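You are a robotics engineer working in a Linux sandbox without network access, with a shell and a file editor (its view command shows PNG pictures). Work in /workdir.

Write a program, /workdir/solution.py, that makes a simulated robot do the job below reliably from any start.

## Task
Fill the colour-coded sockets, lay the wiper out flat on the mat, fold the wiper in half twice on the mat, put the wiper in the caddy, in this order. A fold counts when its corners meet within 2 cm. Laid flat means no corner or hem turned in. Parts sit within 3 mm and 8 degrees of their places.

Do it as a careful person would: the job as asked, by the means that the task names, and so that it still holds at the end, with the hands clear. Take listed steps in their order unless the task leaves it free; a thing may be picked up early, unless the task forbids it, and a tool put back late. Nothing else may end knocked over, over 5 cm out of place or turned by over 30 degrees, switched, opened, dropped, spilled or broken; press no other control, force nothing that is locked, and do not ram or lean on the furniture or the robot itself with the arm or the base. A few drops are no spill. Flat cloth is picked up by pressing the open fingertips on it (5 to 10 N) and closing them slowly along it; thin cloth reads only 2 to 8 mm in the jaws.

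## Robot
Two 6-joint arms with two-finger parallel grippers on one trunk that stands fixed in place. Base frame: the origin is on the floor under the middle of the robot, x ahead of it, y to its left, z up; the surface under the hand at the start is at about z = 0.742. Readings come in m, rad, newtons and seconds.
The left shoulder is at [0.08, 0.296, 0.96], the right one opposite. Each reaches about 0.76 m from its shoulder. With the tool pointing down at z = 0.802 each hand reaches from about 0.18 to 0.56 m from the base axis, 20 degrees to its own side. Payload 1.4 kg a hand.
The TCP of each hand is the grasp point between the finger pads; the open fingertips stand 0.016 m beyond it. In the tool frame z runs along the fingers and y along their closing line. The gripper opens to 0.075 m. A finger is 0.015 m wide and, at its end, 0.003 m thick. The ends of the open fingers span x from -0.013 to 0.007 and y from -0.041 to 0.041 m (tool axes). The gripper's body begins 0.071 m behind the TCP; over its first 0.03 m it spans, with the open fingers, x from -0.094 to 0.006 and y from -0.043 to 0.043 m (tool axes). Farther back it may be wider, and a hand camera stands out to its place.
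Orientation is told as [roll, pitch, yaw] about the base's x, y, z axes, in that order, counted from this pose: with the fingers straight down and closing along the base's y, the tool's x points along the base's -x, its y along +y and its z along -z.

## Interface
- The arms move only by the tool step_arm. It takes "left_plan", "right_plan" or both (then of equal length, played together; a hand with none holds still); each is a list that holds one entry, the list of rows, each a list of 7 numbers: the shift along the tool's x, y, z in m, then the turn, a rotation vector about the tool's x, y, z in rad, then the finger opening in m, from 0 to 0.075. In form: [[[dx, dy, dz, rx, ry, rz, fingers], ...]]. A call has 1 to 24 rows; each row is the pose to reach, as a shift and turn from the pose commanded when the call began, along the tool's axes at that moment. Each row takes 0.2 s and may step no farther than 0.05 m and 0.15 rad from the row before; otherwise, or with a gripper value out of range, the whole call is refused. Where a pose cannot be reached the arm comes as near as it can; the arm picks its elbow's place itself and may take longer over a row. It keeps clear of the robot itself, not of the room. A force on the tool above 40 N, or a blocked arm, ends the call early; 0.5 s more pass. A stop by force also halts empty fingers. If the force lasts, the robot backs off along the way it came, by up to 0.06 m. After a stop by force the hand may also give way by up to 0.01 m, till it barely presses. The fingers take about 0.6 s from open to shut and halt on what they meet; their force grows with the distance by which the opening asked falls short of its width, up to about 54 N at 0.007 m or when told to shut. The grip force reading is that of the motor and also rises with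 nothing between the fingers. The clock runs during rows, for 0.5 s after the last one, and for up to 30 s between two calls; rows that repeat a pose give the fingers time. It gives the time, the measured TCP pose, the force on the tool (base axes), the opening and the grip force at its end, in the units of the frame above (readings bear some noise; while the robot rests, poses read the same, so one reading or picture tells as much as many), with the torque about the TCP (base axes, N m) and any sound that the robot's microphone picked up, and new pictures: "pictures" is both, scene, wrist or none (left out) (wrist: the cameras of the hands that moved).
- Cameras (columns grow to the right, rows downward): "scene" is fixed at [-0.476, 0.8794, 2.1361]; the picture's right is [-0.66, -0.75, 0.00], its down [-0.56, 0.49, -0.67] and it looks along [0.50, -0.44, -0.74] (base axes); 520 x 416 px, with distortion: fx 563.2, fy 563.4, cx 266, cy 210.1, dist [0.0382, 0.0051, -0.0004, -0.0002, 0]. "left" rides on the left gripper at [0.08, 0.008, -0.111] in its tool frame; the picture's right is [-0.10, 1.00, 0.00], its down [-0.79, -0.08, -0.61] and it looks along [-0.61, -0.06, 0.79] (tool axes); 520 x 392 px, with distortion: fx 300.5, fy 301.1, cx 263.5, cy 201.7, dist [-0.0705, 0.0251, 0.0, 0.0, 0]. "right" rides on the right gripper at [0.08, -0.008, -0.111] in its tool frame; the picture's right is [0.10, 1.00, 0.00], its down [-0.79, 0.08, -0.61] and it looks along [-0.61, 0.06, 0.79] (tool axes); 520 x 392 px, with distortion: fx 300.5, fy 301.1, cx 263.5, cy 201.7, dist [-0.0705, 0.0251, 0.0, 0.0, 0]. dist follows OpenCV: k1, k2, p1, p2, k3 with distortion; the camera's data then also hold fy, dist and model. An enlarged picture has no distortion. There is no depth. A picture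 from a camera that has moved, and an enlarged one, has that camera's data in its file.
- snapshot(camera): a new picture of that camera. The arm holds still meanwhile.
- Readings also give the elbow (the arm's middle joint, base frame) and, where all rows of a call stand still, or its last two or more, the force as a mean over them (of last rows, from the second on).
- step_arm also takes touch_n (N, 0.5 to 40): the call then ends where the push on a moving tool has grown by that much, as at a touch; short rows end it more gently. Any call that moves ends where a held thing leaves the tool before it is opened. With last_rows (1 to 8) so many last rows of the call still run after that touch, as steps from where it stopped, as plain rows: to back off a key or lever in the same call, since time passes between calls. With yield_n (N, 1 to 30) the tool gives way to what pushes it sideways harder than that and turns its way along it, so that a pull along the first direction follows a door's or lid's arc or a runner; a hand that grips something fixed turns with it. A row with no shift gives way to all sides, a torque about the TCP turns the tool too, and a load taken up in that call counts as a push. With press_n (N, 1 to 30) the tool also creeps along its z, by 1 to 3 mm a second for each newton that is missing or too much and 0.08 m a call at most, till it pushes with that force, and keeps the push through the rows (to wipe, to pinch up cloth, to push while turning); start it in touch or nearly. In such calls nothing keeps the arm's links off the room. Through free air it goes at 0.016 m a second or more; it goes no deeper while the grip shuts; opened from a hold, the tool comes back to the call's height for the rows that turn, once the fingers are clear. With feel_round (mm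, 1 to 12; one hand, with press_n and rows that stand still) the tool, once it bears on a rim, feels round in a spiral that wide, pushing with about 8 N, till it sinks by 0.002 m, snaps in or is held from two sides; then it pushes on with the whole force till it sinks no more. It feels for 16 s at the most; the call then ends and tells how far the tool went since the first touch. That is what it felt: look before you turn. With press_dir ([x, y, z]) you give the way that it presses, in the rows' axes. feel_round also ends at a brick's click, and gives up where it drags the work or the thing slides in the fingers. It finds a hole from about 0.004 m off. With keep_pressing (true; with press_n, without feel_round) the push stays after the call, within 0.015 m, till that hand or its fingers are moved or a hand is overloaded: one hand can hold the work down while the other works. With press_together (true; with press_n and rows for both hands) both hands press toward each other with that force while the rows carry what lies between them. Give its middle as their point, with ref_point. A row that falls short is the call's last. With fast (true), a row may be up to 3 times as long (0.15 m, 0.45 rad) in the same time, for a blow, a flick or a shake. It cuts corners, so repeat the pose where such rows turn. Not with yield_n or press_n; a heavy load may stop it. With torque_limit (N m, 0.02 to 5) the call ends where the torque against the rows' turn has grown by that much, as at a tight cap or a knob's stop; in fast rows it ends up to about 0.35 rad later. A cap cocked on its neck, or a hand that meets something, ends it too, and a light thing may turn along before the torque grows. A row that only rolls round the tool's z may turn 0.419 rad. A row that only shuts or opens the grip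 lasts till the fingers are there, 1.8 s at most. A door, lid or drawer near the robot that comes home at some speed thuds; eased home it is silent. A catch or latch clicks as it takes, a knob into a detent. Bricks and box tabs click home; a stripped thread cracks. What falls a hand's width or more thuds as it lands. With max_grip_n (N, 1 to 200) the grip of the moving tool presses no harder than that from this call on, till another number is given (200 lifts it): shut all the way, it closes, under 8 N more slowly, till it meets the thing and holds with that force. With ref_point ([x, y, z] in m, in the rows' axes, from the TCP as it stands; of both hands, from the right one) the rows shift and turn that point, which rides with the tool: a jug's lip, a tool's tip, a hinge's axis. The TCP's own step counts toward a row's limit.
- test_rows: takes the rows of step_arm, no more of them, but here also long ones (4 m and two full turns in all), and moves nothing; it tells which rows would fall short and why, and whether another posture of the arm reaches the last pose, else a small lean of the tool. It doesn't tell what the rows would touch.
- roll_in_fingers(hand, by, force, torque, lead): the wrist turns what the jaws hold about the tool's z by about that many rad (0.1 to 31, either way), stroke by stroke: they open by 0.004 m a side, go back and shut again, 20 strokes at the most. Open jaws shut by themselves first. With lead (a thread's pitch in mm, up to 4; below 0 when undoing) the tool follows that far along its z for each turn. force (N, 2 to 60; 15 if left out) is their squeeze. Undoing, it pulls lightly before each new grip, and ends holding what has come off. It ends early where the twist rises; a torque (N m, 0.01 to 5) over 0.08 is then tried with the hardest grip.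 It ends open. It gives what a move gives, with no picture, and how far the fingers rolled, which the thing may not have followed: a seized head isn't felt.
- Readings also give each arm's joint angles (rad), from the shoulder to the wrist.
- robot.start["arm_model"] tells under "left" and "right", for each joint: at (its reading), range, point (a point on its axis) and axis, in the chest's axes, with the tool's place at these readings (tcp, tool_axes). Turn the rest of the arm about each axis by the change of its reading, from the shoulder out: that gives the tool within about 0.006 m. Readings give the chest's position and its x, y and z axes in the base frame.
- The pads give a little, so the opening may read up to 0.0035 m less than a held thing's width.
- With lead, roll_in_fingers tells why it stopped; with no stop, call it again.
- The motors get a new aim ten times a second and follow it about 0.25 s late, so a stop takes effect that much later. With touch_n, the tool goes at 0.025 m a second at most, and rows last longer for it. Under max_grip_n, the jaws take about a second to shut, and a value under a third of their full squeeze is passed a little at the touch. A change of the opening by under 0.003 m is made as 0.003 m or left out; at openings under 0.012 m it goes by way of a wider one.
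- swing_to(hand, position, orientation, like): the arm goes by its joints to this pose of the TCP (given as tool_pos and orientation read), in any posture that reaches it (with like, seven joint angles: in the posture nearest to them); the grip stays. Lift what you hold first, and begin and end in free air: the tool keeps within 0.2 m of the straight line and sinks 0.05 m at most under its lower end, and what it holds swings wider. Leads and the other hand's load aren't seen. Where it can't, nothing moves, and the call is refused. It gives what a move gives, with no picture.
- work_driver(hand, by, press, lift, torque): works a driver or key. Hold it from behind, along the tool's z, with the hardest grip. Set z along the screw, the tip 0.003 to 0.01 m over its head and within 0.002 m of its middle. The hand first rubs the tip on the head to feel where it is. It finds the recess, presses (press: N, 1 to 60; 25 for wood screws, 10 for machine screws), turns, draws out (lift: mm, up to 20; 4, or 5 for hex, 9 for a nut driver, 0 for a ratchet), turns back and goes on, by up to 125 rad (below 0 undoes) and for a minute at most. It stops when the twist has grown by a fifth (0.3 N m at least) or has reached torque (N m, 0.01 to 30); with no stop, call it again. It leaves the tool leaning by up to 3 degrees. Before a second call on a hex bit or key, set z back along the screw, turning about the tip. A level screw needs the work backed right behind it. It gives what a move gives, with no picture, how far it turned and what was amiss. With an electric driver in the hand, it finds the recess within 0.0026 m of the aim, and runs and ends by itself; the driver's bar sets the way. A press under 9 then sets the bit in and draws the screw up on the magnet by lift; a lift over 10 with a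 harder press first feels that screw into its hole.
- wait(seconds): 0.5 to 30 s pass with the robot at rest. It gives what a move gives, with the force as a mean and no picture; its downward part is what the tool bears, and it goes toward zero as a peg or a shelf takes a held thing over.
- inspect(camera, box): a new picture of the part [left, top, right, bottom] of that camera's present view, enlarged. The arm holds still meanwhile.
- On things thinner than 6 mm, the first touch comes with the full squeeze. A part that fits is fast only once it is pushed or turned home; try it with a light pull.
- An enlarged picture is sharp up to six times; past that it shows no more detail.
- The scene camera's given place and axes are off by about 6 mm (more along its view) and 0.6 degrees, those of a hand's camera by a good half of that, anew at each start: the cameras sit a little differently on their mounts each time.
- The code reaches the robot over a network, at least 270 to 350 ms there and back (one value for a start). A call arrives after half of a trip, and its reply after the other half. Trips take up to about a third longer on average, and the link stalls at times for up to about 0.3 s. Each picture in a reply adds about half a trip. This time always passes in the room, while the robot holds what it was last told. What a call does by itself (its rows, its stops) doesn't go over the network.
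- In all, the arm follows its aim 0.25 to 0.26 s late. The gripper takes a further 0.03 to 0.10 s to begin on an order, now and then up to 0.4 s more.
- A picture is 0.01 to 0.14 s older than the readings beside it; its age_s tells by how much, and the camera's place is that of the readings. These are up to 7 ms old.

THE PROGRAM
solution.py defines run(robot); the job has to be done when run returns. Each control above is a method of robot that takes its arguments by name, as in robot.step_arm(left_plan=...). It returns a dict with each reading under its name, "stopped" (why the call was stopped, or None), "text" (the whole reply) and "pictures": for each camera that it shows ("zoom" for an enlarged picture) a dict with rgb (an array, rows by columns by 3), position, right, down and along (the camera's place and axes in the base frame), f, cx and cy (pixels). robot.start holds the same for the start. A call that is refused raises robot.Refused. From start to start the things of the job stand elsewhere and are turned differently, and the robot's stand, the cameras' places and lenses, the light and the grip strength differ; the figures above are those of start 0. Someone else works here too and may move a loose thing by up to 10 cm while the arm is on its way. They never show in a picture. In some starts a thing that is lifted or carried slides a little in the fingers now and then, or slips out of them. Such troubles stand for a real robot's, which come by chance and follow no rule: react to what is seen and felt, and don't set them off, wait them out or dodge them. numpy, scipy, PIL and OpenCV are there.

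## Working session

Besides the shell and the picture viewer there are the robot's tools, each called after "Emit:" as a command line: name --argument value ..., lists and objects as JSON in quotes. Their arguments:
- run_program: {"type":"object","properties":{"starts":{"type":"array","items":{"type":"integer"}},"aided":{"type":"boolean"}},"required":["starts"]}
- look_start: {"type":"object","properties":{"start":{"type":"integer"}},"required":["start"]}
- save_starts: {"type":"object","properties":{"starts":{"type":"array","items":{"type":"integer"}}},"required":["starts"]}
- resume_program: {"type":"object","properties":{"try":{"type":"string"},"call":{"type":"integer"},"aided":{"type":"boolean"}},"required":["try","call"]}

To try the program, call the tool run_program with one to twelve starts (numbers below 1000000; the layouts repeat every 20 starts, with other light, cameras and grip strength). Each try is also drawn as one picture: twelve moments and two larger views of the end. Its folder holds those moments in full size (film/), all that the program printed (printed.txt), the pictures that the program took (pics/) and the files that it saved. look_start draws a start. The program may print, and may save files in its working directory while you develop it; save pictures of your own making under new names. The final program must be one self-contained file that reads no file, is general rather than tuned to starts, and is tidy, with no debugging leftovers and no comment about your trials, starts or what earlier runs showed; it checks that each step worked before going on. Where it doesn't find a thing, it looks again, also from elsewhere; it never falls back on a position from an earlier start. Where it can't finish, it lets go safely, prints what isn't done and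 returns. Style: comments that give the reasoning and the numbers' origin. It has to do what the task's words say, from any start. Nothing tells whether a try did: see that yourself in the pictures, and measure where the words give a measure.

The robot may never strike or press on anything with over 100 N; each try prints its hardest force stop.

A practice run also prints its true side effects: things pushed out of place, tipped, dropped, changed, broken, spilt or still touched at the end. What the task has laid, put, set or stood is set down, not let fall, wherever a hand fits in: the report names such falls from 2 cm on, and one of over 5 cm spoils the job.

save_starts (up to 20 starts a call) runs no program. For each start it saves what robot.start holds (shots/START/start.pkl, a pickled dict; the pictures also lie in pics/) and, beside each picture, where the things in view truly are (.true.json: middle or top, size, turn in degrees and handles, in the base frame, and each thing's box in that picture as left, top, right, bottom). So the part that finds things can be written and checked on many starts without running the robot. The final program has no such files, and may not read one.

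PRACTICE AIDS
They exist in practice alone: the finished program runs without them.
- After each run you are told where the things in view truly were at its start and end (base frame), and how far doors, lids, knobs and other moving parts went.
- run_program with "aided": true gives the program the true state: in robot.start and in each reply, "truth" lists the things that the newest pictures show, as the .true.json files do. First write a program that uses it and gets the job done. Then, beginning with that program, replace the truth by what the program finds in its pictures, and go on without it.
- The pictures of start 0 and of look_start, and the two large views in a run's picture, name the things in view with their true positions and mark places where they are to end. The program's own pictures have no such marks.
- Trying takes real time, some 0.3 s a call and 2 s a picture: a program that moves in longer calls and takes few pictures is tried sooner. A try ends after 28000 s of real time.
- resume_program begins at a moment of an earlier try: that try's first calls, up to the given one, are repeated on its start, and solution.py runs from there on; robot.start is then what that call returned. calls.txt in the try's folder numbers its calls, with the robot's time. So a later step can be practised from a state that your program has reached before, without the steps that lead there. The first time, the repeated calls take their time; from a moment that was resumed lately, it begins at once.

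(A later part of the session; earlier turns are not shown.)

```bash
cd /workdir && cat src/60_wiper.py src/65_folding.py
```

```text
# ---------------------------------------------------------------------------------------------
# The wiper, as the cameras show it
# ---------------------------------------------------------------------------------------------

WIPER = np.array([0.338, 0.278])        # its sides, measured in pictures
HEM_Z = MAT_Z + 0.002


def red_on_plane(cameras, points):
    """Which of the points the cameras see, and which of those as red."""
    seen = red = 0
    for camera in cameras:
        pixels = camera.pixel(points)
        # Glancing views blur the hem, so they count for less.
        weight = (sample(camera.clear, pixels) > 0.99) * (camera.p[2] - MAT_Z) / dist(points, camera.p) ** 3
        seen, red = seen + weight, red + weight * sample(colour_masks(camera.rgb)["red"], pixels)
    return seen > 0, red > 0.5 * seen


def corner_seen(camera, near, outward):
    """Where a picture shows a corner of the wiper that was within 4 cm of `near`."""
    grid = plane_grid(near, 0.05, 0.001)
    points = grid[opened(red_on_plane([camera], at(grid, HEM_Z))[1], 1)]
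    if len(points) < 30:
        raise Unfinished("the wiper's end has been drawn away")
    return points[np.argsort(points @ outward)[-10:]].mean(0) + 0.002 * outward


class Outline:
    """The wiper seen from above, and the four-sided figure that fits it best."""

    def __init__(self, cameras, near, z=HEM_Z):
        grid = plane_grid(near, 0.4, 0.002)
        seen, red = red_on_plane(cameras, at(grid, z))
        pieces = ndimage.label(opened(red, 1))[0]
        cloth = ndimage.binary_fill_holes(pieces == np.bincount(pieces.ravel(), minlength=2)[1:].argmax() + 1)
        self.area = cloth.sum() * 0.002 ** 2
        self.found = self.area > 0.004      # the red gauge shows a third of that at most
        if not self.found:
            return
        around = grown(cloth, 1) & ~cloth
        self.points, self.unseen = grid[cloth], grid[around & ~seen]
        self.hem = grid[around & seen | cloth & grown(around & seen, 1)]

        box = cv2.boxPoints(cv2.minAreaRect(self.points.astype(np.float32))).astype(float)
        self.corners = box[np.argsort(np.arctan2(*(box - box.mean(0)).T[::-1]))]
        for scale in (0.008, 0.003):
            self.fit_sides(scale)
        self.centre = self.corners.mean(0)

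    def depths(self, points):
        """How far points lie inside each side."""
        inward = across(unit(np.roll(self.corners, -1, 0) - self.corners))
        return ((points[..., None, :] - self.corners) * inward).sum(-1)

    def fit_sides(self, scale):
        depths, lines = self.depths(self.hem), []
        for i, (a, b) in enumerate(zip(self.corners, np.roll(self.corners, -1, 0))):
            mine = depths.argmin(1) == i
            share, depth = (self.hem[mine] - a) @ (b - a) / dist(a, b) ** 2, depths[mine, i]
            ends = least_squares(lambda e: np.r_[e[0] + share * (e[1] - e[0]) - depth, 0.3 * e], [0, 0],
                                 loss="soft_l1", f_scale=scale, x_scale=0.01).x
            lines.append(np.cross(*at([a, b] + ends[:, None] * across(unit(b - a)), 1.0)))
        crossings = np.cross(np.roll(lines, 1, 0), lines)
        self.corners = crossings[:, :2] / crossings[:, 2:]

    def facing(self, ahead):
        """Orders the corners near left, near right, far right, far left, looking about along `ahead`."""
        first = np.argmax(unit(self.corners - np.roll(self.corners, 1, 0)) @ -ahead)
        self.corners = near_left, near_right, far_right, far_left = np.roll(self.corners, -first, 0)
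        along, aside = far_left + far_right - near_left - near_right, near_left + far_left - near_right - far_right
        self.size = np.array([dist(along, 0), dist(aside, 0)]) / 2
        self.ahead = unit(unit(along) - across(unit(aside)))
        self.left = across(self.ahead)
        return self

    def flaw(self):
        """How far the hem strays from the figure, and how much of each corner is missing."""
        return np.abs(self.depths(self.hem).min(1)).max(), dist(self.points[:, None], self.corners).min(0)

    def agrees(self, camera, z=HEM_Z):
        """Whether a later picture still shows the wiper here, to within 8 mm."""
        grid = plane_grid(self.centre, 0.3, 0.004)
        seen, red = red_on_plane([camera], at(grid, z))
        seen &= dist(grid, camera.p[:2]) < 1.2 * (camera.p[2] - z)
        depth = self.depths(grid).min(-1)
        wrong = seen & np.where(red, depth < -0.008, depth > 0.008) & (depth > -0.03)
        return wrong.sum() < 40


# ---------------------------------------------------------------------------------------------
# Steps 2 to 4: the wiper is laid out, folded twice and put away
# ---------------------------------------------------------------------------------------------

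TRAY_ALONG = 0.17       # the packet's place in the tray: here the hand's camera stays clear of the parts
P = dict(g=0.04, edge=-0.005, F=8, used=0.036, brush=0.035, h=0.01, tg=0.04, pin=0.027, troll=-0.08, tF=6)


def touching(xy, R, floor=MAT_Z):
    """Where the fingertips rest on cloth; a leaning tip meets it with its edge, 7 mm off its line."""
    return at(xy, floor + 0.001 + 0.007 * abs(R[2, 0]))


def facing_in(ahead, side, lean=0.0):
    """Axes of a hand that faces the other one and closes along `ahead`; leaning that way, it reaches farther.

    Tilted by 0.45, the two grippers' bodies stay 3 cm apart when their tips are 13 cm apart.
    """
    return turn(-lean * at(across(ahead), 0)) @ tool(angle_of(-side * across(ahead)), 0.45)


def polyline(corners, steps):
    """Rows along straight pieces between corners, no entry changing by more than its step."""
    corners = np.array(corners, float)
    return [row for a, b in zip(corners, corners[1:])
            for row in np.linspace(a, b, int(np.max(np.abs(b - a) / steps)) + 2)[1:]]


class Folding:
    def __init__(self, rig, kitting):
        self.rig, self.kitting = rig, kitting
        self.near_edge, self.right_edge = rig.mat - MAT_HALF
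        self.place = rig.mat + [-0.03, -0.33]       # where the wiper is expected
        self.ahead = np.array([1.0, 0.0])           # about the direction of its long side as it lay flat

    # -- Looking

    def view(self, arm, target, height=0.96):
        """A picture with the target in the part of it that the fingers leave free."""
        yaw = arm.outward(target)
        for tilt in np.arange(-0.1, 0.7, 0.1):
            R = tool(yaw, tilt)
            p = at(target + target - arm.camera_at(at(target, height), R).on_plane([260, 120], MAT_Z), height)
            while p[0] < 0.25:      # keeps the camera off the robot's own deck
                p[0] += 0.01
            if arm.ease(p, R) > 0.03:
                self.rig.fly({arm: (p, R, OPEN)}, hold=1)
                return [self.rig.look(arm)]
        return []

    def survey(self, arm, z=HEM_Z):
        """Finds the wiper, and looks from more places until its whole hem has been seen."""
        cameras = self.view(arm, self.place)
        search = [self.place + shift for shift in ([0, -0.2], [0.15, 0], [0, 0.2], [-0.15, 0])] + [self.rig.mat]
        for _ in range(8):
            outline = Outline(cameras, self.place, z) if cameras else None
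            if outline and outline.found:
                self.place = outline.centre
                if len(outline.unseen) < 4:
                    break
                # The next view is aimed where most of the hem is still hidden.
                target = outline.unseen[(dist(outline.unseen[:, None], outline.unseen) < 0.1).sum(1).argmax()]
            elif search:
                target = search.pop(0)
            cameras += self.view(arm, target)
        if not (outline and outline.found):
            raise Unfinished("the wiper is nowhere to be seen")
        self.ahead = outline.facing(self.ahead).ahead
        return outline

    # -- Touching

    def press(self, spots, opening, force, outline=None, floor=MAT_Z):
        """Sets open fingertips down at {arm: (place, axes)}; returns the places commanded.

        Just before, each hand's camera checks that the wiper is still where the outline has it.
        """
        rig = self.rig
        rig.fly({arm: (at(xy, floor + 0.06), R, opening) for arm, (xy, R) in spots.items()})
        if outline and not all(outline.agrees(rig.look(arm)) for arm in spots):
            raise Unfinished("the wiper is no longer where it was")
        rig.fly({arm: (touching(xy, R, floor) + 0.012 * UP, R, opening) for arm, (xy, R) in spots.items()}, pace=0.015)
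        aims = {arm: touching(xy + 0.7 * (xy - arm.pose[0][:2]), R, floor) for arm, (xy, R) in spots.items()}
        self.go({arm: [(aims[arm], R, opening, force * share) for share in (0, 0.3, 0.6, 1, 1)]
                 for arm, (_, R) in spots.items()})
        return aims

    def go(self, paths):
        stopped = self.rig.follow(paths)
        if stopped:
            raise Unfinished(f"a move with the wiper was cut short: {stopped}")

    def pinch(self, spots, opening, force, outline=None, shift=(0, 0)):
        """Presses on the wiper and closes slowly along it, while the hands move by `shift`."""
        aims = self.press(spots, opening, force, outline)

        def row(arm, gap, share):
            return aims[arm] + at(shift, 0) * (1 - gap / opening), spots[arm][1], gap, force * share

        for _ in range(4):
            # A pleat that buckles between the fingers can be taken for a lost hold, which ends the call.
            gap = min(arm.width for arm in spots)
            rows = polyline([(gap, 1), (0, 1)], 0.0045) + [(0, 1)] * 3 + [(0, 0.5), (0, 0)]
            if not self.rig.follow({arm: [row(arm, *r) for r in [(gap, 1)] + rows] for arm in spots}):
                break
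        self.check_hold(spots)

    def check_hold(self, arms):
        for arm in arms:
            if arm.width < 0.001:       # empty fingers read 0, a single pleat 1.7 mm or more
                raise Unfinished(f"the {arm.name} hand has no hold on the wiper")

    def rise(self, *arms):
        self.rig.fly({arm: (at(arm.pose[0], max(arm.pose[0][2], 0.8)), arm.pose[1], None) for arm in arms}, pace=0.015)

    def slide(self, arm, outline, offset, stations, floor=MAT_Z):
        """Slides the wiper through (x, y, turn) stations of its centre, under two open fingertips.

        They hold it better than the mat does, so it follows them like a stiff card.
        """
        rows = np.array(polyline([(*outline.centre, 0)] + stations, [0.015, 0.015, 0.08]))
        spots = rows[:, :2] + (turn(rows[:, 2:] * UP) @ at(offset, 0))[:, :2]
        yaws = rows[:, 2] + np.mean([arm.outward(xy) for xy in spots] - rows[:, 2])
        tilt = max(arm.least_tilt([at(xy, floor), at(xy, floor + 0.06)], yaw)
                   for xy, yaw in zip(spots[::-6], yaws[::-6]))
        start = outline.centre + offset
        self.press({arm: (start, tool(yaws[0] - rows[0, 2], tilt))}, OPEN, 3, outline, floor)
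        R = tool(yaws[-1], tilt)
        self.go({arm: [(touching(xy, R, floor), tool(yaw, tilt), OPEN, 3) for xy, yaw in zip(spots, yaws)]})
        # Friction leaves the soft arm about 8 mm behind.
        end = touching(2 * spots[-1] - arm.pose[0][:2], R, floor)
        self.go({arm: [(end, R, OPEN, 3)] * 2 + [(touching(spots[-1], R, floor), R, OPEN, 0)]})
        self.rise(arm)
        self.place, self.ahead = rows[-1, :2], heading(angle_of(outline.ahead) + rows[-1, 2])

    # -- Step 2: flat on the mat

    def lay_out(self, outline):
        """One move toward the flat wiper's place on the mat; says whether it is there already.

        A hem that meets the mat's 2 mm step head on is turned under.  So one corner is lifted over
        the step, and the hem then climbs it slantwise, starting from that corner.
        """
        arm, mat = self.rig.right, self.rig.mat
        # At x = 0.48 both hands reach it well and have room to lay the first fold toward the robot.
        goal = np.array([np.clip(0.48, mat[0] - 0.04, mat[0] + 0.04), mat[1] - 0.03])
        angle, hem = angle_of(outline.ahead), outline.corners[[0, 3]]
        if dist(outline.centre, goal) < 0.02 and abs(angle) < 0.08:
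            return True
        lead = hem[:, 1].argmax()
        onto = hem[:, 1] - self.right_edge
        slant = max(abs(angle), 0.3) * (1 if lead else -1) - angle
        offsets = (at(outline.corners - outline.centre, 0) @ turn(slant * UP).T)[:, :2]
        x = max(goal[0] - 0.03, self.near_edge + 0.02 - offsets[:, 0].min())

        def station(corner, depth):
            return x, self.right_edge + depth - offsets[3 * corner, 1], slant

        stations = [(*goal, -angle)]
        if onto.max() < 0.01:
            if onto.max() < -0.04 or abs(slant) > 0.1:
                self.slide(arm, outline, np.zeros(2), [station(lead, -0.02)])
            else:
                self.lift_corner(outline, hem[lead], 0.045 - onto.max())
            return False
        if onto.min() < 0.01:
            stations[:0] = station(lead, max(onto.max(), 0.03)), station(1 - lead, 0.03)
        self.slide(arm, outline, 0.04 * outline.left, stations)
        return False

    def lift_corner(self, outline, corner, by):
        """Pinches a corner up and draws it to the left, and the rest of the wiper after it."""
        arm = self.rig.right
        inward = outline.ahead * np.sign((outline.centre - corner) @ outline.ahead)
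        xy, yaw = corner + 0.016 * inward - 0.028 * outline.left, angle_of(outline.ahead)
        end = xy + [0, by + 0.015]
        R = tool(yaw, arm.least_tilt([at(xy, MAT_Z), at(end, MAT_Z + 0.06)], yaw))
        self.pinch({arm: (xy, R)}, 0.04, 7, outline)
        rows = polyline([at(xy, MAT_Z), at(xy, MAT_Z + 0.02), at(end, MAT_Z + 0.02), at(end, MAT_Z + 0.008)], 0.01)
        self.go({arm: [(p, R, 0) for p in rows]})
        self.rig.grip({arm: 0.04}, rows=4)
        self.rise(arm)
        self.place = outline.centre + [0, by]

    # -- Step 3: the folds

    def lean_for(self, spots, ahead, height):
        return max(arm.least_lean([at(xy, MAT_Z + height)], lambda lean: facing_in(ahead, arm.side, lean))
                   for arm, xy in spots.items())

    def fold_first(self, outline):
        """Lifts the wiper by the middles of its long hems, so that the halves hang together, and lays it down."""
        rig, ahead = self.rig, outline.ahead
        spots = {rig.left: outline.corners[[0, 3]].mean(0) - 0.025 * outline.left,
                 rig.right: outline.corners[[1, 2]].mean(0) + 0.025 * outline.left}
        top = max(self.near_edge + 0.22 - outline.centre[0], 0.01)
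        lean = self.lean_for({arm: xy + top * ahead for arm, xy in spots.items()}, ahead, 0.18)
        self.pinch({arm: (xy, facing_in(ahead, arm.side)) for arm, xy in spots.items()}, 0.04, 7, outline)
        # The halves hang 14 to 17 cm long.  Their hems are first brushed along the mat until they trail, and
        # then kept taut on the way down; set down slack, the lower hem would be rolled under.
        way = [(0, 0.18), (0, 0.17), (0.07, 0.137), (0.12, 0.1), (0.165, 0.052), (0.19, 0.015), (0.21, 0.006)]
        rows = polyline([(0, 0.005, 0)] + [(top - back, height, lean * (1 - back / 0.21)) for back, height in way],
                        [0.011, 0.011, 0.1])
        self.go({arm: [(at(xy + shift * ahead, MAT_Z + height), facing_in(ahead, arm.side, lean), 0)
                       for shift, height, lean in rows] for arm, xy in spots.items()})
        self.check_hold(spots)
        rig.grip({arm: 0.04 for arm in spots}, rows=4)
        self.rise(*spots)
        park(rig, rig.left)
        self.place = outline.centre + (top - 0.135) * ahead

    def turn_strip(self, outline):
        """Slides the strip to where the second fold is made: pointing ahead, its open side to the left."""
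        # Nearer than 0.26 the hands would meet the robot's deck; farther left, the parts in their sockets.
        goal = np.array([max(0.26, self.near_edge + 0.015) + WIPER[1] / 2, self.rig.mat[1]])
        angle = np.pi / 2 - angle_of(outline.ahead)
        if dist(outline.centre, goal) < 0.014 and abs(angle) < 0.1:
            return True
        # While it turns, its corners are to stay on the mat.
        pivot = np.maximum(goal, self.rig.mat - MAT_HALF + 0.175)
        stations = [(*pivot, 0), (*pivot, angle)] if abs(angle) > 0.3 else []
        self.slide(self.rig.right, outline, np.zeros(2), stations + [(*goal, angle)])
        return False

    def fold_second(self, outline):
        """Carries the strip's near end over onto its far end."""
        rig, ahead, left = self.rig, -outline.left, outline.ahead
        near, far = outline.corners[[3, 0]].mean(0), outline.corners[[2, 1]]
        half = outline.size[0] / 2 - 0.021

        def hands(middle, left):
            return {arm: middle + arm.side * half * left for arm in rig.arms}

        def rows(middle, left, height, lean, opening):
            return {arm: (at(xy, MAT_Z + height), facing_in(-across(left), arm.side, lean), opening)
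                    for arm, xy in hands(middle, left).items()}

        def swing(shares, end, end_left, lean):
            path = [rows(start + k * (end - start), unit(left + k * (end_left - left)),
                         0.006 + 0.008 * k + 0.15 * np.sqrt(k - k * k), lean * k, 0) for k in shares]
            self.go({arm: [row[arm] for row in path] for arm in rig.arms})
            self.check_hold(rig.arms)

        # The inner fingers pin the strip and the outer ones push its hem toward them: so both layers buckle.
        opening = P['g']
        start = near + (P['edge'] + opening) * ahead
        self.pinch({arm: (xy, facing_in(ahead, arm.side, 0.05)) for arm, xy in hands(start - opening / 2 * ahead, left).items()},
                   opening, P['F'], outline, opening / 2 * ahead)
        self.mark('pinched')
        shares = (1 - np.cos(np.linspace(0, np.pi, 25)[1:])) / 2
        swing(shares[:11], far.mean(0) - P['used'] * ahead, left, 0)

        # Pinching draws the far end a centimetre or two out of place, so it is measured again from half way.
        far = np.array([corner_seen(rig.look(arm), xy, unit(ahead + arm.side * left)) for arm, xy in zip(rig.arms, far)])
        self.mark('mid'+str((far*1e3).round().tolist()))
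        end_left = unit(far[0] - far[1])
        ahead = -across(end_left)
        end = far.mean(0) - P['used'] * ahead
        lean = self.lean_for(hands(end, end_left), ahead, 0.012)
        swing(shares[11:], end, end_left, lean)
        self.mark('down')

        # The hem stands up between the fingers; it springs flat as they open and pass on above it.
        lean = self.lean_for(hands(end + P['brush'] * ahead, end_left), ahead, 0.04)
        for shift, height in ((0.014, 0.016), (P['brush'], 0.03)):
            rig.fly(rows(end + shift * ahead, end_left, height, lean, 0.045), pace=0.005)
        self.mark('brushed')
        rig.fly(rows(end, end_left, 0.13, lean, None))
        park(rig, rig.left)
        self.place = end - 0.015 * ahead

    # -- Step 4: into the caddy

    def line_up(self, outline):
        """Slides the packet beside the tray, its last fold toward it; says whether it is there already."""
        caddy = self.kitting.caddy
        goal, angle = caddy.place([TRAY_ALONG, -0.29]), wrap(caddy.yaw - angle_of(outline.ahead))
        if np.all(np.abs(caddy.local(outline.centre) - caddy.local(goal)) < [0.015, 0.04]) and abs(angle) < 0.12:
            return True
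        offset = (turn(-angle * UP) @ at(-0.025 * heading(caddy.yaw), 0))[:2]
        self.slide(self.rig.right, outline, offset, [(*outline.centre, angle), (*goal, angle)])
        return False

    def put_away(self, outline):
        """Takes the packet by its last fold, draws it over the tray's rim, and lays it down inside."""
        rig, arm, caddy = self.rig, self.rig.left, self.kitting.caddy
        opening, fold = P['tg'], outline.corners[[0, 3]].mean(0)
        start, yaw = fold - P['pin'] * outline.left, angle_of(outline.ahead)
        end = caddy.place([TRAY_ALONG, 0.075 - P['pin']])
        tilt = arm.least_tilt([at(start, MAT_Z), at(start, MAT_Z + 0.06), at(end, TRAY_Z), at(end, TRAY_Z + 0.06)], yaw)
        self.pinch({arm: (start + opening / 2 * outline.left, tool(yaw, tilt, P['troll']))}, opening, P['tF'], outline, -opening / 2 * outline.left)
        self.mark('scooped')
        rim = caddy.place([TRAY_ALONG, -0.13])
        way = polyline([(*start, MAT_Z + 0.008, yaw), (*(start + 0.02 * outline.left), MAT_Z + 0.02, yaw), (*rim, STRIP_Z + 0.014, caddy.yaw),
                        (*caddy.place([TRAY_ALONG, -0.05]), STRIP_Z + 0.014, caddy.yaw), (*end, TRAY_Z + 0.01, caddy.yaw)], [0.012, 0.012, 0.01, 0.05])
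        path = [(row[:3], tool(row[3], tilt), 0) for row in way]
        k = len(path) * 2 // 3
        self.go({arm: path[:k]}); self.mark('rim')
        self.go({arm: path[k:]}); self.mark('in')
        self.check_hold([arm])
        rig.move({arm: (at(end + 0.018 * across(heading(caddy.yaw)), TRAY_Z + 0.01), tool(caddy.yaw, tilt), 0.036)}, pace=0.006, hold=2)
        self.rise(arm)
        self.place = caddy.place([TRAY_ALONG, 0])

    def mark(self, tag):
        pass
```

```bash
cd /workdir && cat src/55_kitting.py && cat dev.py cdev.py c1.py
```

```text
# ---------------------------------------------------------------------------------------------
# Step 1: the parts go into their sockets, by the left hand
# ---------------------------------------------------------------------------------------------

GRIP_HEIGHT = 0.029     # fingertips above a part's foot: 9 mm are left over the strip when it is home
GRIP_AHEAD = 0.004      # the pads' middle lies this far ahead of the fingertips' line
ABOVE_PARTS = 0.85      # fingertips at this height clear the tallest part, even in its socket


class Kitting:
    def __init__(self, rig):
        self.rig, self.arm = rig, rig.left
        self.parts, self.caddy = kit(), Caddy()
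        self.held = None        # the part in the fingers,
        self.in_hand = None     # and its foot and axis in their frame
        self.glimpses = []      # pictures from places where a part was not as expected
        self.chance = np.random.default_rng(0)

    def floor_at(self, xy):
        if self.caddy.within(CADDY_BOX, xy):
            return TRAY_Z if self.caddy.within(TRAY_BOX, xy) else STRIP_Z
        return MAT_Z if (np.abs(xy[:2] - self.rig.mat) < MAT_HALF).all() else TABLE_Z

    def things(self, but=None):
        """Points on the parts, to keep clear of."""
        return np.reshape([part.surface() for part in self.parts if part is not but and part.foot is not None], (-1, 3))

    def survey(self):
        """Finds the caddy and all the parts; if some are missing, it looks from more places."""
        arm, caddy = self.arm, self.caddy
        cameras, self.glimpses = self.glimpses, []
        rounds = [[(0.2, 0.3, 0.95, 0), (0.31, 0.37, 0.95, 0), (0.39, 0.3, 0.94, 0)],
                  [(0.3, 0.15, 0.95, -0.9), (0.22, 0.2, 0.94, -1.5), (0.24, 0.46, 0.94, 1.1), (0.37, 0.45, 0.94, 0.6)],
                  [(0.42, 0.1, 0.93, -0.4), (0.3, -0.03, 0.94, -0.9), (0.22, 0.4, 0.9, -1.2), (0.46, 0.36, 0.9, 0)]]
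        for views in rounds:
            for x, y, z, yaw in views:
                p = np.array([x, y, z])
                self.rig.fly({arm: (p, tool(yaw, arm.least_tilt([p], yaw)), OPEN)}, hold=1)
                cameras.append(self.rig.look(arm))
            if not (any([caddy.sight(camera) for camera in cameras]) if caddy.slots else caddy.read_code(cameras)):
                continue
            for part in self.parts:
                part.seated = self.in_socket(part, cameras)
                home = at(caddy.socket(part), TRAY_Z), UP
                part.foot, part.axis = home if part.seated else part.locate(cameras, self.floor_at)
            # A part that seems to lie may only be seen badly, so that calls for the second round too.
            if all(part.foot is not None and (part.axis[2] > 0.7 or len(cameras) > 5) for part in self.parts):
                return
        if caddy.slots is None:
            raise Unfinished("the caddy's sockets are nowhere to be seen")

    def in_socket(self, part, cameras):
        """Whether pictures show a part standing sunk in its socket."""
        foot, votes = at(self.caddy.socket(part), TRAY_Z), []
        for camera in cameras:
            # Standing on the strip instead, it would show 2 cm higher and longer.
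            match, in_view, _ = part.sunk().overlap(camera, foot, UP)
            votes.append(in_view * np.array([1, match, part.overlap(camera, at(foot, STRIP_Z), UP)[0]]))
        seen, home, proud = np.sum(votes, axis=0)
        # Seated parts give 0.45 to 0.85, one that lies across its socket up to 0.5.  What was felt decides between.
        return home > 0.35 * seen - 0.01 if part.seated else home > max(0.55 * seen, 0.3, proud - 0.08 * seen)

    def close_up(self, point, half=110):
        """An enlarged picture round a point."""
        half = np.array([half, 0.75 * half])
        middle = np.clip(self.arm.camera_at(*self.arm.pose).pixel(point), half, self.arm.lens.clear.shape[::-1] - half)
        return self.rig.look(self.arm, np.r_[middle - half, middle + half])

    def hover(self, part, tips, opening, yaws, tilts):
        """Goes above a part, turned for an easy grip with a free view, and finds it anew from there."""
        arm, others, options = self.arm, self.things(part), []
        above = at(tips, ABOVE_PARTS)
        for yaw in yaws:
            for tilt in {arm.least_tilt([tips, above], yaw, least) for least in tilts}:
                R = tool(yaw, tilt)
                eye = arm.camera_at(above, R).p
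                past_deck = np.interp(DECK[1], [TABLE_Z, eye[2]], [tips[0] - part.radius, eye[0]]) - DECK[0]
                room = min([hand_room(tips + up * UP, R, opening, others) for up in (0, 0.02, 0.04)] + [0.012])
                if tilt < 0.46:
                    # Chance decides between equals, so a second try is not the same as the first.
                    options.append((200 * room + 20 * min(past_deck, 0) - 2 * abs(tilt) - 0.1 * abs(yaw - 0.3)
                                    + 0.3 * self.chance.random() * part.mishaps, yaw, tilt))
        for _, yaw, tilt in sorted(options, reverse=True):
            R = tool(yaw, tilt)
            if self.rig.allows(arm, [(above, R), (tips - [0.006, 0, 0], R)]):
                self.rig.fly({arm: (above, R, opening)}, hold=1)
                self.find_again(part)
                return yaw, R
        raise Unfinished(f"the {part.name} is out of reach")

    def find_again(self, part):
        score, foot, axis = part.refined(self.close_up(part.foot + part.middle * part.axis), part.foot, part.axis, 0.015)
        self.note = round(score, 2)
        if score < 0.45:
            self.glimpses = [self.rig.look(self.arm)]
            raise Unfinished(f"the {part.name} is no longer where it was")
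        part.foot, part.axis = foot, axis

    def take(self, part, tips, R):
        """Goes straight down round a part and grips it.  The arm's lag, read part way, is made up for."""
        arm = self.arm
        lag = np.zeros(2)
        for height in (0.045, 0.02, -0.001):
            self.rig.fly({arm: (tips + at(lag, height), R, None)}, pace=0.015)
            lag += 0.7 * (tips - arm.pose[0])[:2]
        self.rig.grip({arm: 0.0})
        if not -0.005 < arm.width - 2 * part.radius < 0.002:        # the pads give by up to 3.5 mm
            raise Unfinished(f"the fingers didn't close on the {part.name}")
        p, R = arm.pose
        # The fingers have pushed it to the middle between them and squared it to their pads.
        self.held, self.in_hand = part, (R.T @ (part.foot - p) * [1, 0, 1], unit(R.T @ part.axis * [1, 0, 1]))

    def holding(self, foot, yaw):
        """The hand's pose that holds the part upright with its foot at a place."""
        in_hand, axis = self.in_hand
        R = tool(yaw, np.arctan2(-axis[0], -axis[2]))
        return foot - R @ in_hand, R, 0.0

    def held_pose(self):
        p, R = self.arm.pose
        return p + R @ self.in_hand[0], R @ self.in_hand[1]

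    def check_hold(self, stopped):
        part = self.held
        if self.arm.width < part.radius:
            self.held = None
            raise Unfinished(f"the {part.name} slipped from the fingers")
        if stopped:
            raise Unfinished(f"a move with the {part.name} was cut short: {stopped}")

    def carry(self, goal):
        """Takes the hand to a pose, with the held part no higher than the things on the way call for."""
        part, start, others = self.held, self.arm.pose, self.things(self.held)
        count = int(max(dist(start[0][:2], goal[0][:2]) / 0.012, np.linalg.norm(rotvec(start[1].T @ goal[1])) / 0.1))
        poses = [between(start, goal, share) for share in np.linspace(0, 1, count + 2)]
        for p, R in poses:
            ends = p + (self.in_hand[0] + [[0], [0.5 * part.height], [part.height]] * self.in_hand[1]) @ R.T
            lowest = ends[:, 2].min() - part.radius * np.hypot(*(R @ self.in_hand[1])[:2])
            floor = STRIP_Z if self.caddy.within(CADDY_BOX, ends, 0.035).any() else MAT_Z
            below = dist(others[:, None, :2], ends[:, :2]).min(1) < part.radius + 0.012
            p[2] += others[below, 2].max(initial=floor) + 0.012 - lowest
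            while hand_room(p, R, 2 * part.radius, others) < 0.007:
                p[2] += 0.005
        heights = ndimage.maximum_filter1d([p[2] for p, _ in poses], 3)
        corners = [start] + [(at(p, z), R) for (p, R), z in zip(poses, heights)] + [goal]
        path = [(*between(a, b, share), 0.0) for a, b in zip(corners, corners[1:])
                for share in np.linspace(0, 1, int(dist(a[0], b[0]) / 0.018) + 2)[1:]]
        self.check_hold(self.rig.follow({self.arm: path}))

    def set_down(self, goal):
        """Carries the held part to where the hand at this pose rests it on its floor, and lets go."""
        arm, part = self.arm, self.held
        p, R = goal[:2]
        self.carry((p + 0.012 * UP, R))
        self.check_hold(self.rig.move({arm: (p - 0.003 * UP, R, 0.0)}, pace=0.006))
        foot, axis = self.held_pose()
        part.foot, part.axis = foot, UP if axis[2] > 0.7 else unit(at(axis, 0))
        self.let_go(0.016)

    def let_go(self, spare):
        arm = self.arm
        self.rig.grip({arm: 2 * self.held.radius + spare})
        self.held = None
        self.rise()

    def rise(self):
        """Straight up until the fingers are clear of everything."""
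        p, R = self.arm.pose
        if p[2] < ABOVE_PARTS - 0.005:
            self.rig.fly({self.arm: (at(p, ABOVE_PARTS), R, None)}, pace=0.02)

    def sight_socket(self):
        """Measures the caddy from close by, and returns the picture."""
        caddy = self.caddy
        camera = self.close_up(at(caddy.socket(self.held), STRIP_Z + 0.005), 130)

        def labels():
            return fit_edges(camera, caddy.wire, [*caddy.origin, caddy.yaw], [0.004, 0.004, 0.02], [0.004, 0.002, 0.001])

        caddy.sight(camera)
        x, share = labels()
        if share < 0.5 and caddy.sight(self.rig.look(self.arm)):
            x, share = labels()
        if share < 0.5:
            raise Unfinished("the caddy is no longer where it was")
        caddy.origin, caddy.yaw = x[:2], x[2]
        return camera

    def sight_hold(self, camera, slid):
        """Measures how the part now sits in the fingers, given how far it is known to have slid up."""
        part, (p, R), (foot, axis) = self.held, self.arm.pose, self.held_pose()

        def pose(x):    # slid along itself, swung about the closing line, and shifted across the pads
            swung = turn(R[:, 1] * x[1]) @ axis
            return foot + 0.036 * (axis - swung) + x[0] * swung + x[2] * R[:, 1] + x[3] * np.cross(R[:, 1], axis), swung

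        def fit(slide, swing, spread):
            return fit_edges(camera, lambda x: part.wire(camera, *pose(x)), [slide, swing, 0, 0], spread,
                             [0.003, 0.0015, 0.001])

        # One picture hardly tells a slide from a shift, so the part is taken to sit as before while that fits.
        y, share = fit(slid, 0, [0.0002, 0.01, 0.0007, 0.002])
        if share < 0.65:
            guesses = [(slide, swing) for slide in (0, -0.005, -0.01) for swing in (0, 0.15, -0.15)] + [(-0.015, 0)]
            other, better = max((fit(*guess, [0.003, 0.05, 0.0007, 0.001]) for guess in guesses), key=lambda fit: fit[1])
            if better > share + 0.12:
                y, share = other, better
        if share < 0.4:
            raise Unfinished(f"the {part.name} has shifted too far in the fingers")
        foot, axis = pose(y)
        self.in_hand = R.T @ (foot - p), R.T @ axis
        self.note = round(share, 2), (y * [1000, 57, 1000, 1000]).round(1).tolist()

    def insert(self, part):
        """Puts the held part into its socket, which has only 0.8 mm to spare on each side."""
        arm, caddy = self.arm, self.caddy
        # Turned by 0.9 rad toward the empty side, the fingers pass in front of the neighbour.
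        options = []
        for yaw in caddy.yaw + np.arange(-1.2, 1.3, 0.15):
            p, R, _ = self.holding(at(caddy.socket(part), TRAY_Z), yaw)
            room = min(hand_room(p, R, 2 * part.radius + 0.006, self.things(part)), 0.007)
            options.append((room + 0.1 * min(arm.ease(at(p, ABOVE_PARTS), R), 0.05) - 1e-4 * abs(yaw - 0.3), yaw))
        yaw = max(options)[1]

        def go(offset, *heights):
            """Takes the foot through heights over the rim; returns how far it then is from the socket's mouth."""
            poses = [self.holding(at(caddy.socket(part) + offset, STRIP_Z + height), yaw) for height in heights]
            self.check_hold(self.rig.follow({arm: poses}))
            return self.held_pose()[0] - at(caddy.socket(part), STRIP_Z)

        slid = 0.0
        for attempt in range(8):
            # Over the dark hole the foot's edge wouldn't show, so it is measured over the tray's edge.
            self.carry(self.holding(at(caddy.socket(part) + 0.028 * heading(caddy.yaw), STRIP_Z + 0.016), yaw)[:2])
            self.sight_hold(self.sight_socket(), slid)
            # If measuring twice hasn't helped, the aim goes round the measured place.
            aim = 0.0012 * heading(2.4 * attempt) * (attempt > 1)
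            go(0.014 * heading(caddy.yaw), 0.016)
            lag = aim - go(aim, 0.016, 0.016, 0.011, 0.006)[:2]
            self.sight_socket()
            # Friction leaves the hand a millimetre or two off, but alike each time it comes down alike.
            descent, T = (0.012, 0.012, 0.008, 0.004), []
            for _ in range(4):
                miss = aim - go(aim + lag, *descent, 0.001)[:2]
                T.append((miss * 1000).round(1).tolist())
                if dist(miss, 0) < 0.0005:
                    break
                lag += 0.8 * miss
            else:
                go(aim + lag, *descent)
            # Pressed on the rim with 6 N, the soft arm still reads 3 to 5 mm deep; in the hole, 10 or more.
            end = go(aim + lag, -0.002, -0.005, -0.009, -0.013)
            depth = -end[2]
            self.trace.append((self.note, T, (end * 1000).round(1).tolist()))
            if depth > 0.008 and -go(aim + lag, -0.018, -0.023)[2] > 0.016:
                part.foot, part.axis, part.seated = at(caddy.socket(part), TRAY_Z), UP, True
                self.let_go(0.006)
                part.seated = self.in_socket(part, [self.rig.look(arm)])
                return
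            slid = depth - 0.004 if abs(depth - 0.004) > 0.002 else 0.0
            go(aim + lag, 0.0, 0.008, 0.016)
        raise Unfinished(f"the {part.name} won't go into its socket")

    def pick(self, part):
        """Takes a standing part from above."""
        height = part.foot[2] + GRIP_HEIGHT
        # Close to the deck the wrist has room only if the fingers lean back toward the robot.
        tilts = (0, -0.25) if part.foot[0] < DECK[0] + 0.08 else (0,)
        yaw, R = self.hover(part, at(part.foot, height), 2 * part.radius + 0.02, np.arange(-1.8, 1.9, 0.2), tilts)
        self.take(part, at(part.foot[:2] - GRIP_AHEAD * heading(yaw), height), R)

    def free_spot(self):
        """A place on the mat, in easy reach and away from the parts."""
        spots = [np.array([x, self.rig.mat[1] + y]) for x in self.rig.mat[0] - np.array([0.1, 0.15]) for y in (0.1, 0.03)]
        return max(spots, key=lambda spot: dist(self.things(self.held)[:, :2], spot).min(initial=0.12))

    def stand_up(self, part):
        """Stands a fallen part on its foot.  That takes room, so it is first laid out on the mat."""
        arm, opening = self.arm, 2 * part.radius + 0.016

        def tips(height):
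            return part.foot + 0.031 * part.axis + (height - part.radius) * UP

        def nearest(yaw):
            return yaw + wrap(angle_of(part.axis) - yaw, np.pi)

        along = wrap(angle_of(part.axis) + np.array([0, np.pi]))
        yaw, R = self.hover(part, tips(0.004), opening, along, (0,))
        self.take(part, tips(0.004), turn((nearest(yaw) - yaw) * UP) @ R)
        # Facing across its arm, the hand can lean far forward and far back.
        spot, (_, R) = self.free_spot(), arm.pose
        sideways = arm.outward(spot) + np.pi / 2
        facing = sideways if part.axis[:2] @ heading(yaw) < 0 else sideways - np.pi
        self.carry((at(arm.pose[0], arm.pose[0][2] + 0.012), R))
        halfway = turn(wrap(arm.outward(spot) - yaw) * UP) @ R
        self.carry((at(spot, MAT_Z + 0.02), halfway))
        self.set_down((at(spot, MAT_Z + 0.004), turn(wrap(facing - yaw) * UP) @ R))

        # Gripped with the fingers leaning 45 degrees toward its foot, it is upright when they lean as far back.
        self.rig.fly({arm: (at(spot, ABOVE_PARTS), tool(arm.outward(spot)), opening)})
        self.rig.fly({arm: (at(spot, ABOVE_PARTS), tool(sideways), opening)}, hold=1)
        part.foot[2] = MAT_Z + part.radius
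        self.find_again(part)
        yaw = nearest(sideways)
        self.rig.fly({arm: (tips(0.06), tool(yaw, 0.78), opening)})
        self.take(part, tips(0.008), tool(yaw, 0.78))
        upright = self.holding(at(spot, MAT_Z), yaw)
        for goal in ((tips(0.055), arm.pose[1], 0.0), (upright[0] + 0.02 * UP, *upright[1:])):
            self.check_hold(self.rig.move({arm: goal}, pace=0.015))
        self.set_down(upright)
        part.foot[2] = MAT_Z
        self.rig.fly({arm: (at(spot, ABOVE_PARTS), tool(yaw), None)})

    def recover(self):
        """After a mishap: stands or lays what is still held on the mat, and gets the hand clear."""
        arm = self.arm
        if self.held and arm.width > self.held.radius:
            p, R = arm.pose
            foot, axis = self.held_pose()
            lowest = foot[2] - self.held.radius * np.hypot(*axis[:2])
            self.set_down((at(self.free_spot(), MAT_Z + p[2] - lowest), R))
        self.held = None
        if arm.width > 0.003:
            self.rig.grip({arm: min(arm.width + 0.007, OPEN)})
        self.rise()
        self.rig.robot.wait(seconds=2)      # a fallen part has to come to rest

    def run(self):
        self.trace = []
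        self.survey()
        while True:
            left = [part for part in self.parts if not part.seated]
            # Along the row, so that each part has a neighbour on one side only; a troublesome one waits.
            part = min(left, key=lambda part: (part.mishaps // 5, self.caddy.slots[part.colour]), default=None)
            if part is None:
                return
            if part.mishaps >= 8:
                raise Unfinished("not in their sockets: " + ", ".join(part.name for part in left))
            try:
                if part.foot is None:
                    raise Unfinished(f"the {part.name} is nowhere to be seen")
                if part.axis[2] < 0.7:
                    self.stand_up(part)
                self.pick(part)
                self.insert(part)
                if not part.seated:
                    raise Unfinished(f"the {part.name} doesn't show in its socket")
            except Unfinished as mishap:
                print(f"trying again: {mishap}")
                part.mishaps += 1
                self.recover()
                self.survey()


# ======================= DEV =======================
import pickle, time as _time, traceback, glob, os
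np.set_printoptions(linewidth=200, suppress=True, precision=4)
class Tap:
    def __init__(s, robot): s._r=robot; s.start=robot.start; s.Refused=robot.Refused; s.log=[('start',{},robot.start)]; s.truth={}; s._t(robot.start); s.base=0
    def _t(s,o):
        for t in o.get('truth',[]) or []: s.truth[t['name']+('_top' if 'top' in t else '')]=t
    def __getattr__(s,n):
        def f(**k):
            o=getattr(s._r,n)(**k); s.log.append((n,k,o)); s._t(o); return o
        return f
def _key(o): return np.r_[o['time_s']*0.01,o['left_joint angles'],o['right_joint angles']]
def checkpoint(rig,tag):
    r=rig.robot; o=r.wait(seconds=0.5); rig.robot=None
    n=r.base+len(r.log)-1
    blob=pickle.dumps((rig,r.start,r.truth,n,tag)); rig.robot=r
    f='/workdir/tmp/states/%d_%d'%(_time.time()*1000,os.getpid())
    open(f+'.pkl','wb').write(blob); np.save(f+'.npy',_key(o)); print('CP',tag,n,'t',round(o['time_s']))
def _rebind():
    import sys,types
    m=sys.modules.get(Rig.__module__)
    if m is None or getattr(m,'Rig',None) is not Rig:
        m=types.ModuleType(Rig.__module__); m.__dict__.update(globals()); sys.modules[Rig.__module__]=m
def begin(tap):
    _rebind()
    if tap.start['time_s']<0.01:
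        rig=Rig(tap); rig.tag='start'; return rig
    k=_key(tap.start); fs=sorted(glob.glob('/workdir/tmp/states/*.npy'))[::-1]
    d=[np.abs(np.load(f)-k).max() for f in fs]; f=fs[int(np.argmin(d))]
    now=tap.start; exact=min(d)<0.002
    if not exact:
        sp=tap._r.snapshot(camera='scene')['pictures']['scene']['position']
        for f in fs:
            rig,start,truth,n,tag=pickle.load(open(f[:-4]+'.pkl','rb'))
            if dist(rig.scene.p,sp)<1e-3: break
        else: raise SystemExit('no state')
        print('loose state',tag)
    rig,start,truth,n,tag=pickle.load(open(f[:-4]+'.pkl','rb'))
    tap.start=start; tap.truth={**truth,**tap.truth}; tap.base=n; rig.robot=tap; rig.tag=tag if exact else 'loose'
    for a in rig.arms:
        a.read(now); a.anchored=exact
        if not exact: a.command=a.read_p,a.read_R; a.gap=a.width
    return rig
def variant():
    n=int(open('/workdir/tmp/variant').read()); open('/workdir/tmp/variant','w').write(str(n+1)); print('variant',n); return n
def offset(rig): return rig.mat-np.array(rig.robot.truth['mat_top']['top'][:2])
def peek(rig,c=None,half=0.3):
    c=at(rig.mat+[-0.05,0],0.75) if c is None else c; p=rig.scene; u,v=p.pixel(c); w=p.f*half/((c-p.p)@p.R[:,2])
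    rig.robot.inspect(camera='scene',box=[int(max(u-w,0)),int(max(v-0.8*w,0)),int(min(u+w,520)),int(min(v+0.8*w,416))])
    t=rig.robot.truth.get('wiper')
    if t: return np.array(t['own_corners'])[:,:2]+offset(rig)
def tell(rig,tag,c=None,half=0.3):
    W=peek(rig,c,half); t=rig.robot.truth['wiper']; z=np.array(t['own_corners'])[:,2]-MAT_Z
    print(tag,np.round(np.c_[W,z]*1000).astype(int).tolist(),'top',round((t['top_z']-MAT_Z)*1000),t['lies_open'],'sides',np.round(dist(W,np.roll(W,1,0))*1000).astype(int),'gaps',[round(a.width*1000,1) for a in rig.arms])
    return W
_CAMS=[]; _look=Rig.look
def _spy(rig,arm,box=None):
    c=_look(rig,arm,box); r=rig.robot
    _CAMS.append(dict(cam=dict(c.__dict__),arm=arm.name,pose=arm.pose,width=arm.width,mount=arm.mount(),mat=rig.mat,truth=dict(r.truth),n=r.base+len(r.log)-1,note=getattr(rig,'note',''),zoom=box is not None)); return c
Rig.look=_spy
def run(robot):
    tap=Tap(robot)
    try: experiment(tap)
    except Exception: traceback.print_exc(limit=-3)
    finally: pickle.dump([(n,k,{a:b for a,b in o.items() if a!='pictures'}) for n,k,o in tap.log],open('log.pkl','wb')); pickle.dump(_CAMS,open('cams.pkl','wb'))
def truth(rig):
    rig.robot.inspect(camera='scene',box=[0,0,520,416]); t=rig.robot.truth['wiper']; W=np.array(t['own_corners']); W[:,:2]+=offset(rig); return W,t
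def rep(rig,tag,o=None):
    W,t=truth(rig); s=f"{tag} t{rig.robot.log[-2][2].get('time_s',0):.0f} "+str(np.round((W-[0,0,MAT_Z])*1000).astype(int).tolist()).replace(' ','')+f" top{(t['top_z']-MAT_Z)*1e3:.0f} w{rig.left.width*1e3:.1f},{rig.right.width*1e3:.1f}"
    if o is not None:
        f,m=o.flaw(); s+=f" | size{(o.size*1e3).round().astype(int)} flaw{f*1e3:.0f} {(m*1e3).round().astype(int)} err{(dist(W[:,None,:2],o.corners).min(1)*1e3).round().astype(int)} uns{len(o.unseen)}"
    open('trace.txt','a').write(s+'\n')
    if VERBOSE: print(s)
    return W
def _mark(self,tag):
    rep(self.rig,tag); snaps(self.rig)
Folding.mark=_mark
def snaps(rig):
    for a in rig.arms: rig.look(a)
VERBOSE=1
def experiment(tap):
    rig=begin(tap); r,l=rig.right,rig.left; tag=rig.tag
    if tag=='start': calibrate(rig); checkpoint(rig,'cal'); tag='cal'
    if tag=='cal':
        K=rig.kit=Kitting(rig); K.run(); park(rig,l); checkpoint(rig,'parts'); tag='parts'
    if tag=='parts':
        F=rig.fold=Folding(rig,rig.kit)
        for _ in range(6):
            o=F.survey(r); rep(rig,'lay',o)
            if F.lay_out(o): break
        rig.o=o; checkpoint(rig,'flat'); tag='flat'
    F,o=rig.fold,rig.o
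    if tag=='flat':
        F.fold_first(o); tag='strip'
    if tag=='strip':
        for _ in range(3):
            o=F.survey(r); W=rep(rig,'strip',o)
            if F.turn_strip(o): break
        print('fold1',np.sort(dist(W[:,None],W).ravel())[[4,6]].round(3)*1e3)
        rig.o=o; checkpoint(rig,'turned'); tag='turned'
    if tag=='turned':
        F.fold_second(o); o=F.survey(r); W=rep(rig,'packet',o); print('fold2',round(dist(W[:,None],W).max()*1e3))
        rig.o=o; checkpoint(rig,'packet'); tag='packet'
    if tag=='packet':
        for _ in range(3):
            if F.line_up(o): break
            o=F.survey(r); W=rep(rig,'lined',o)
        print('lined',round(dist(W[:,None],W).max()*1e3)); park(rig,r); rig.o=o; checkpoint(rig,'lined'); tag='lined'
    if tag=='lined':
        F.put_away(o); o=F.survey(l,TRAY_Z+0.002); W=rep(rig,'tray',o); print('tray',round(dist(W[:,None],W).max()*1e3)); park(rig,l,r)
```

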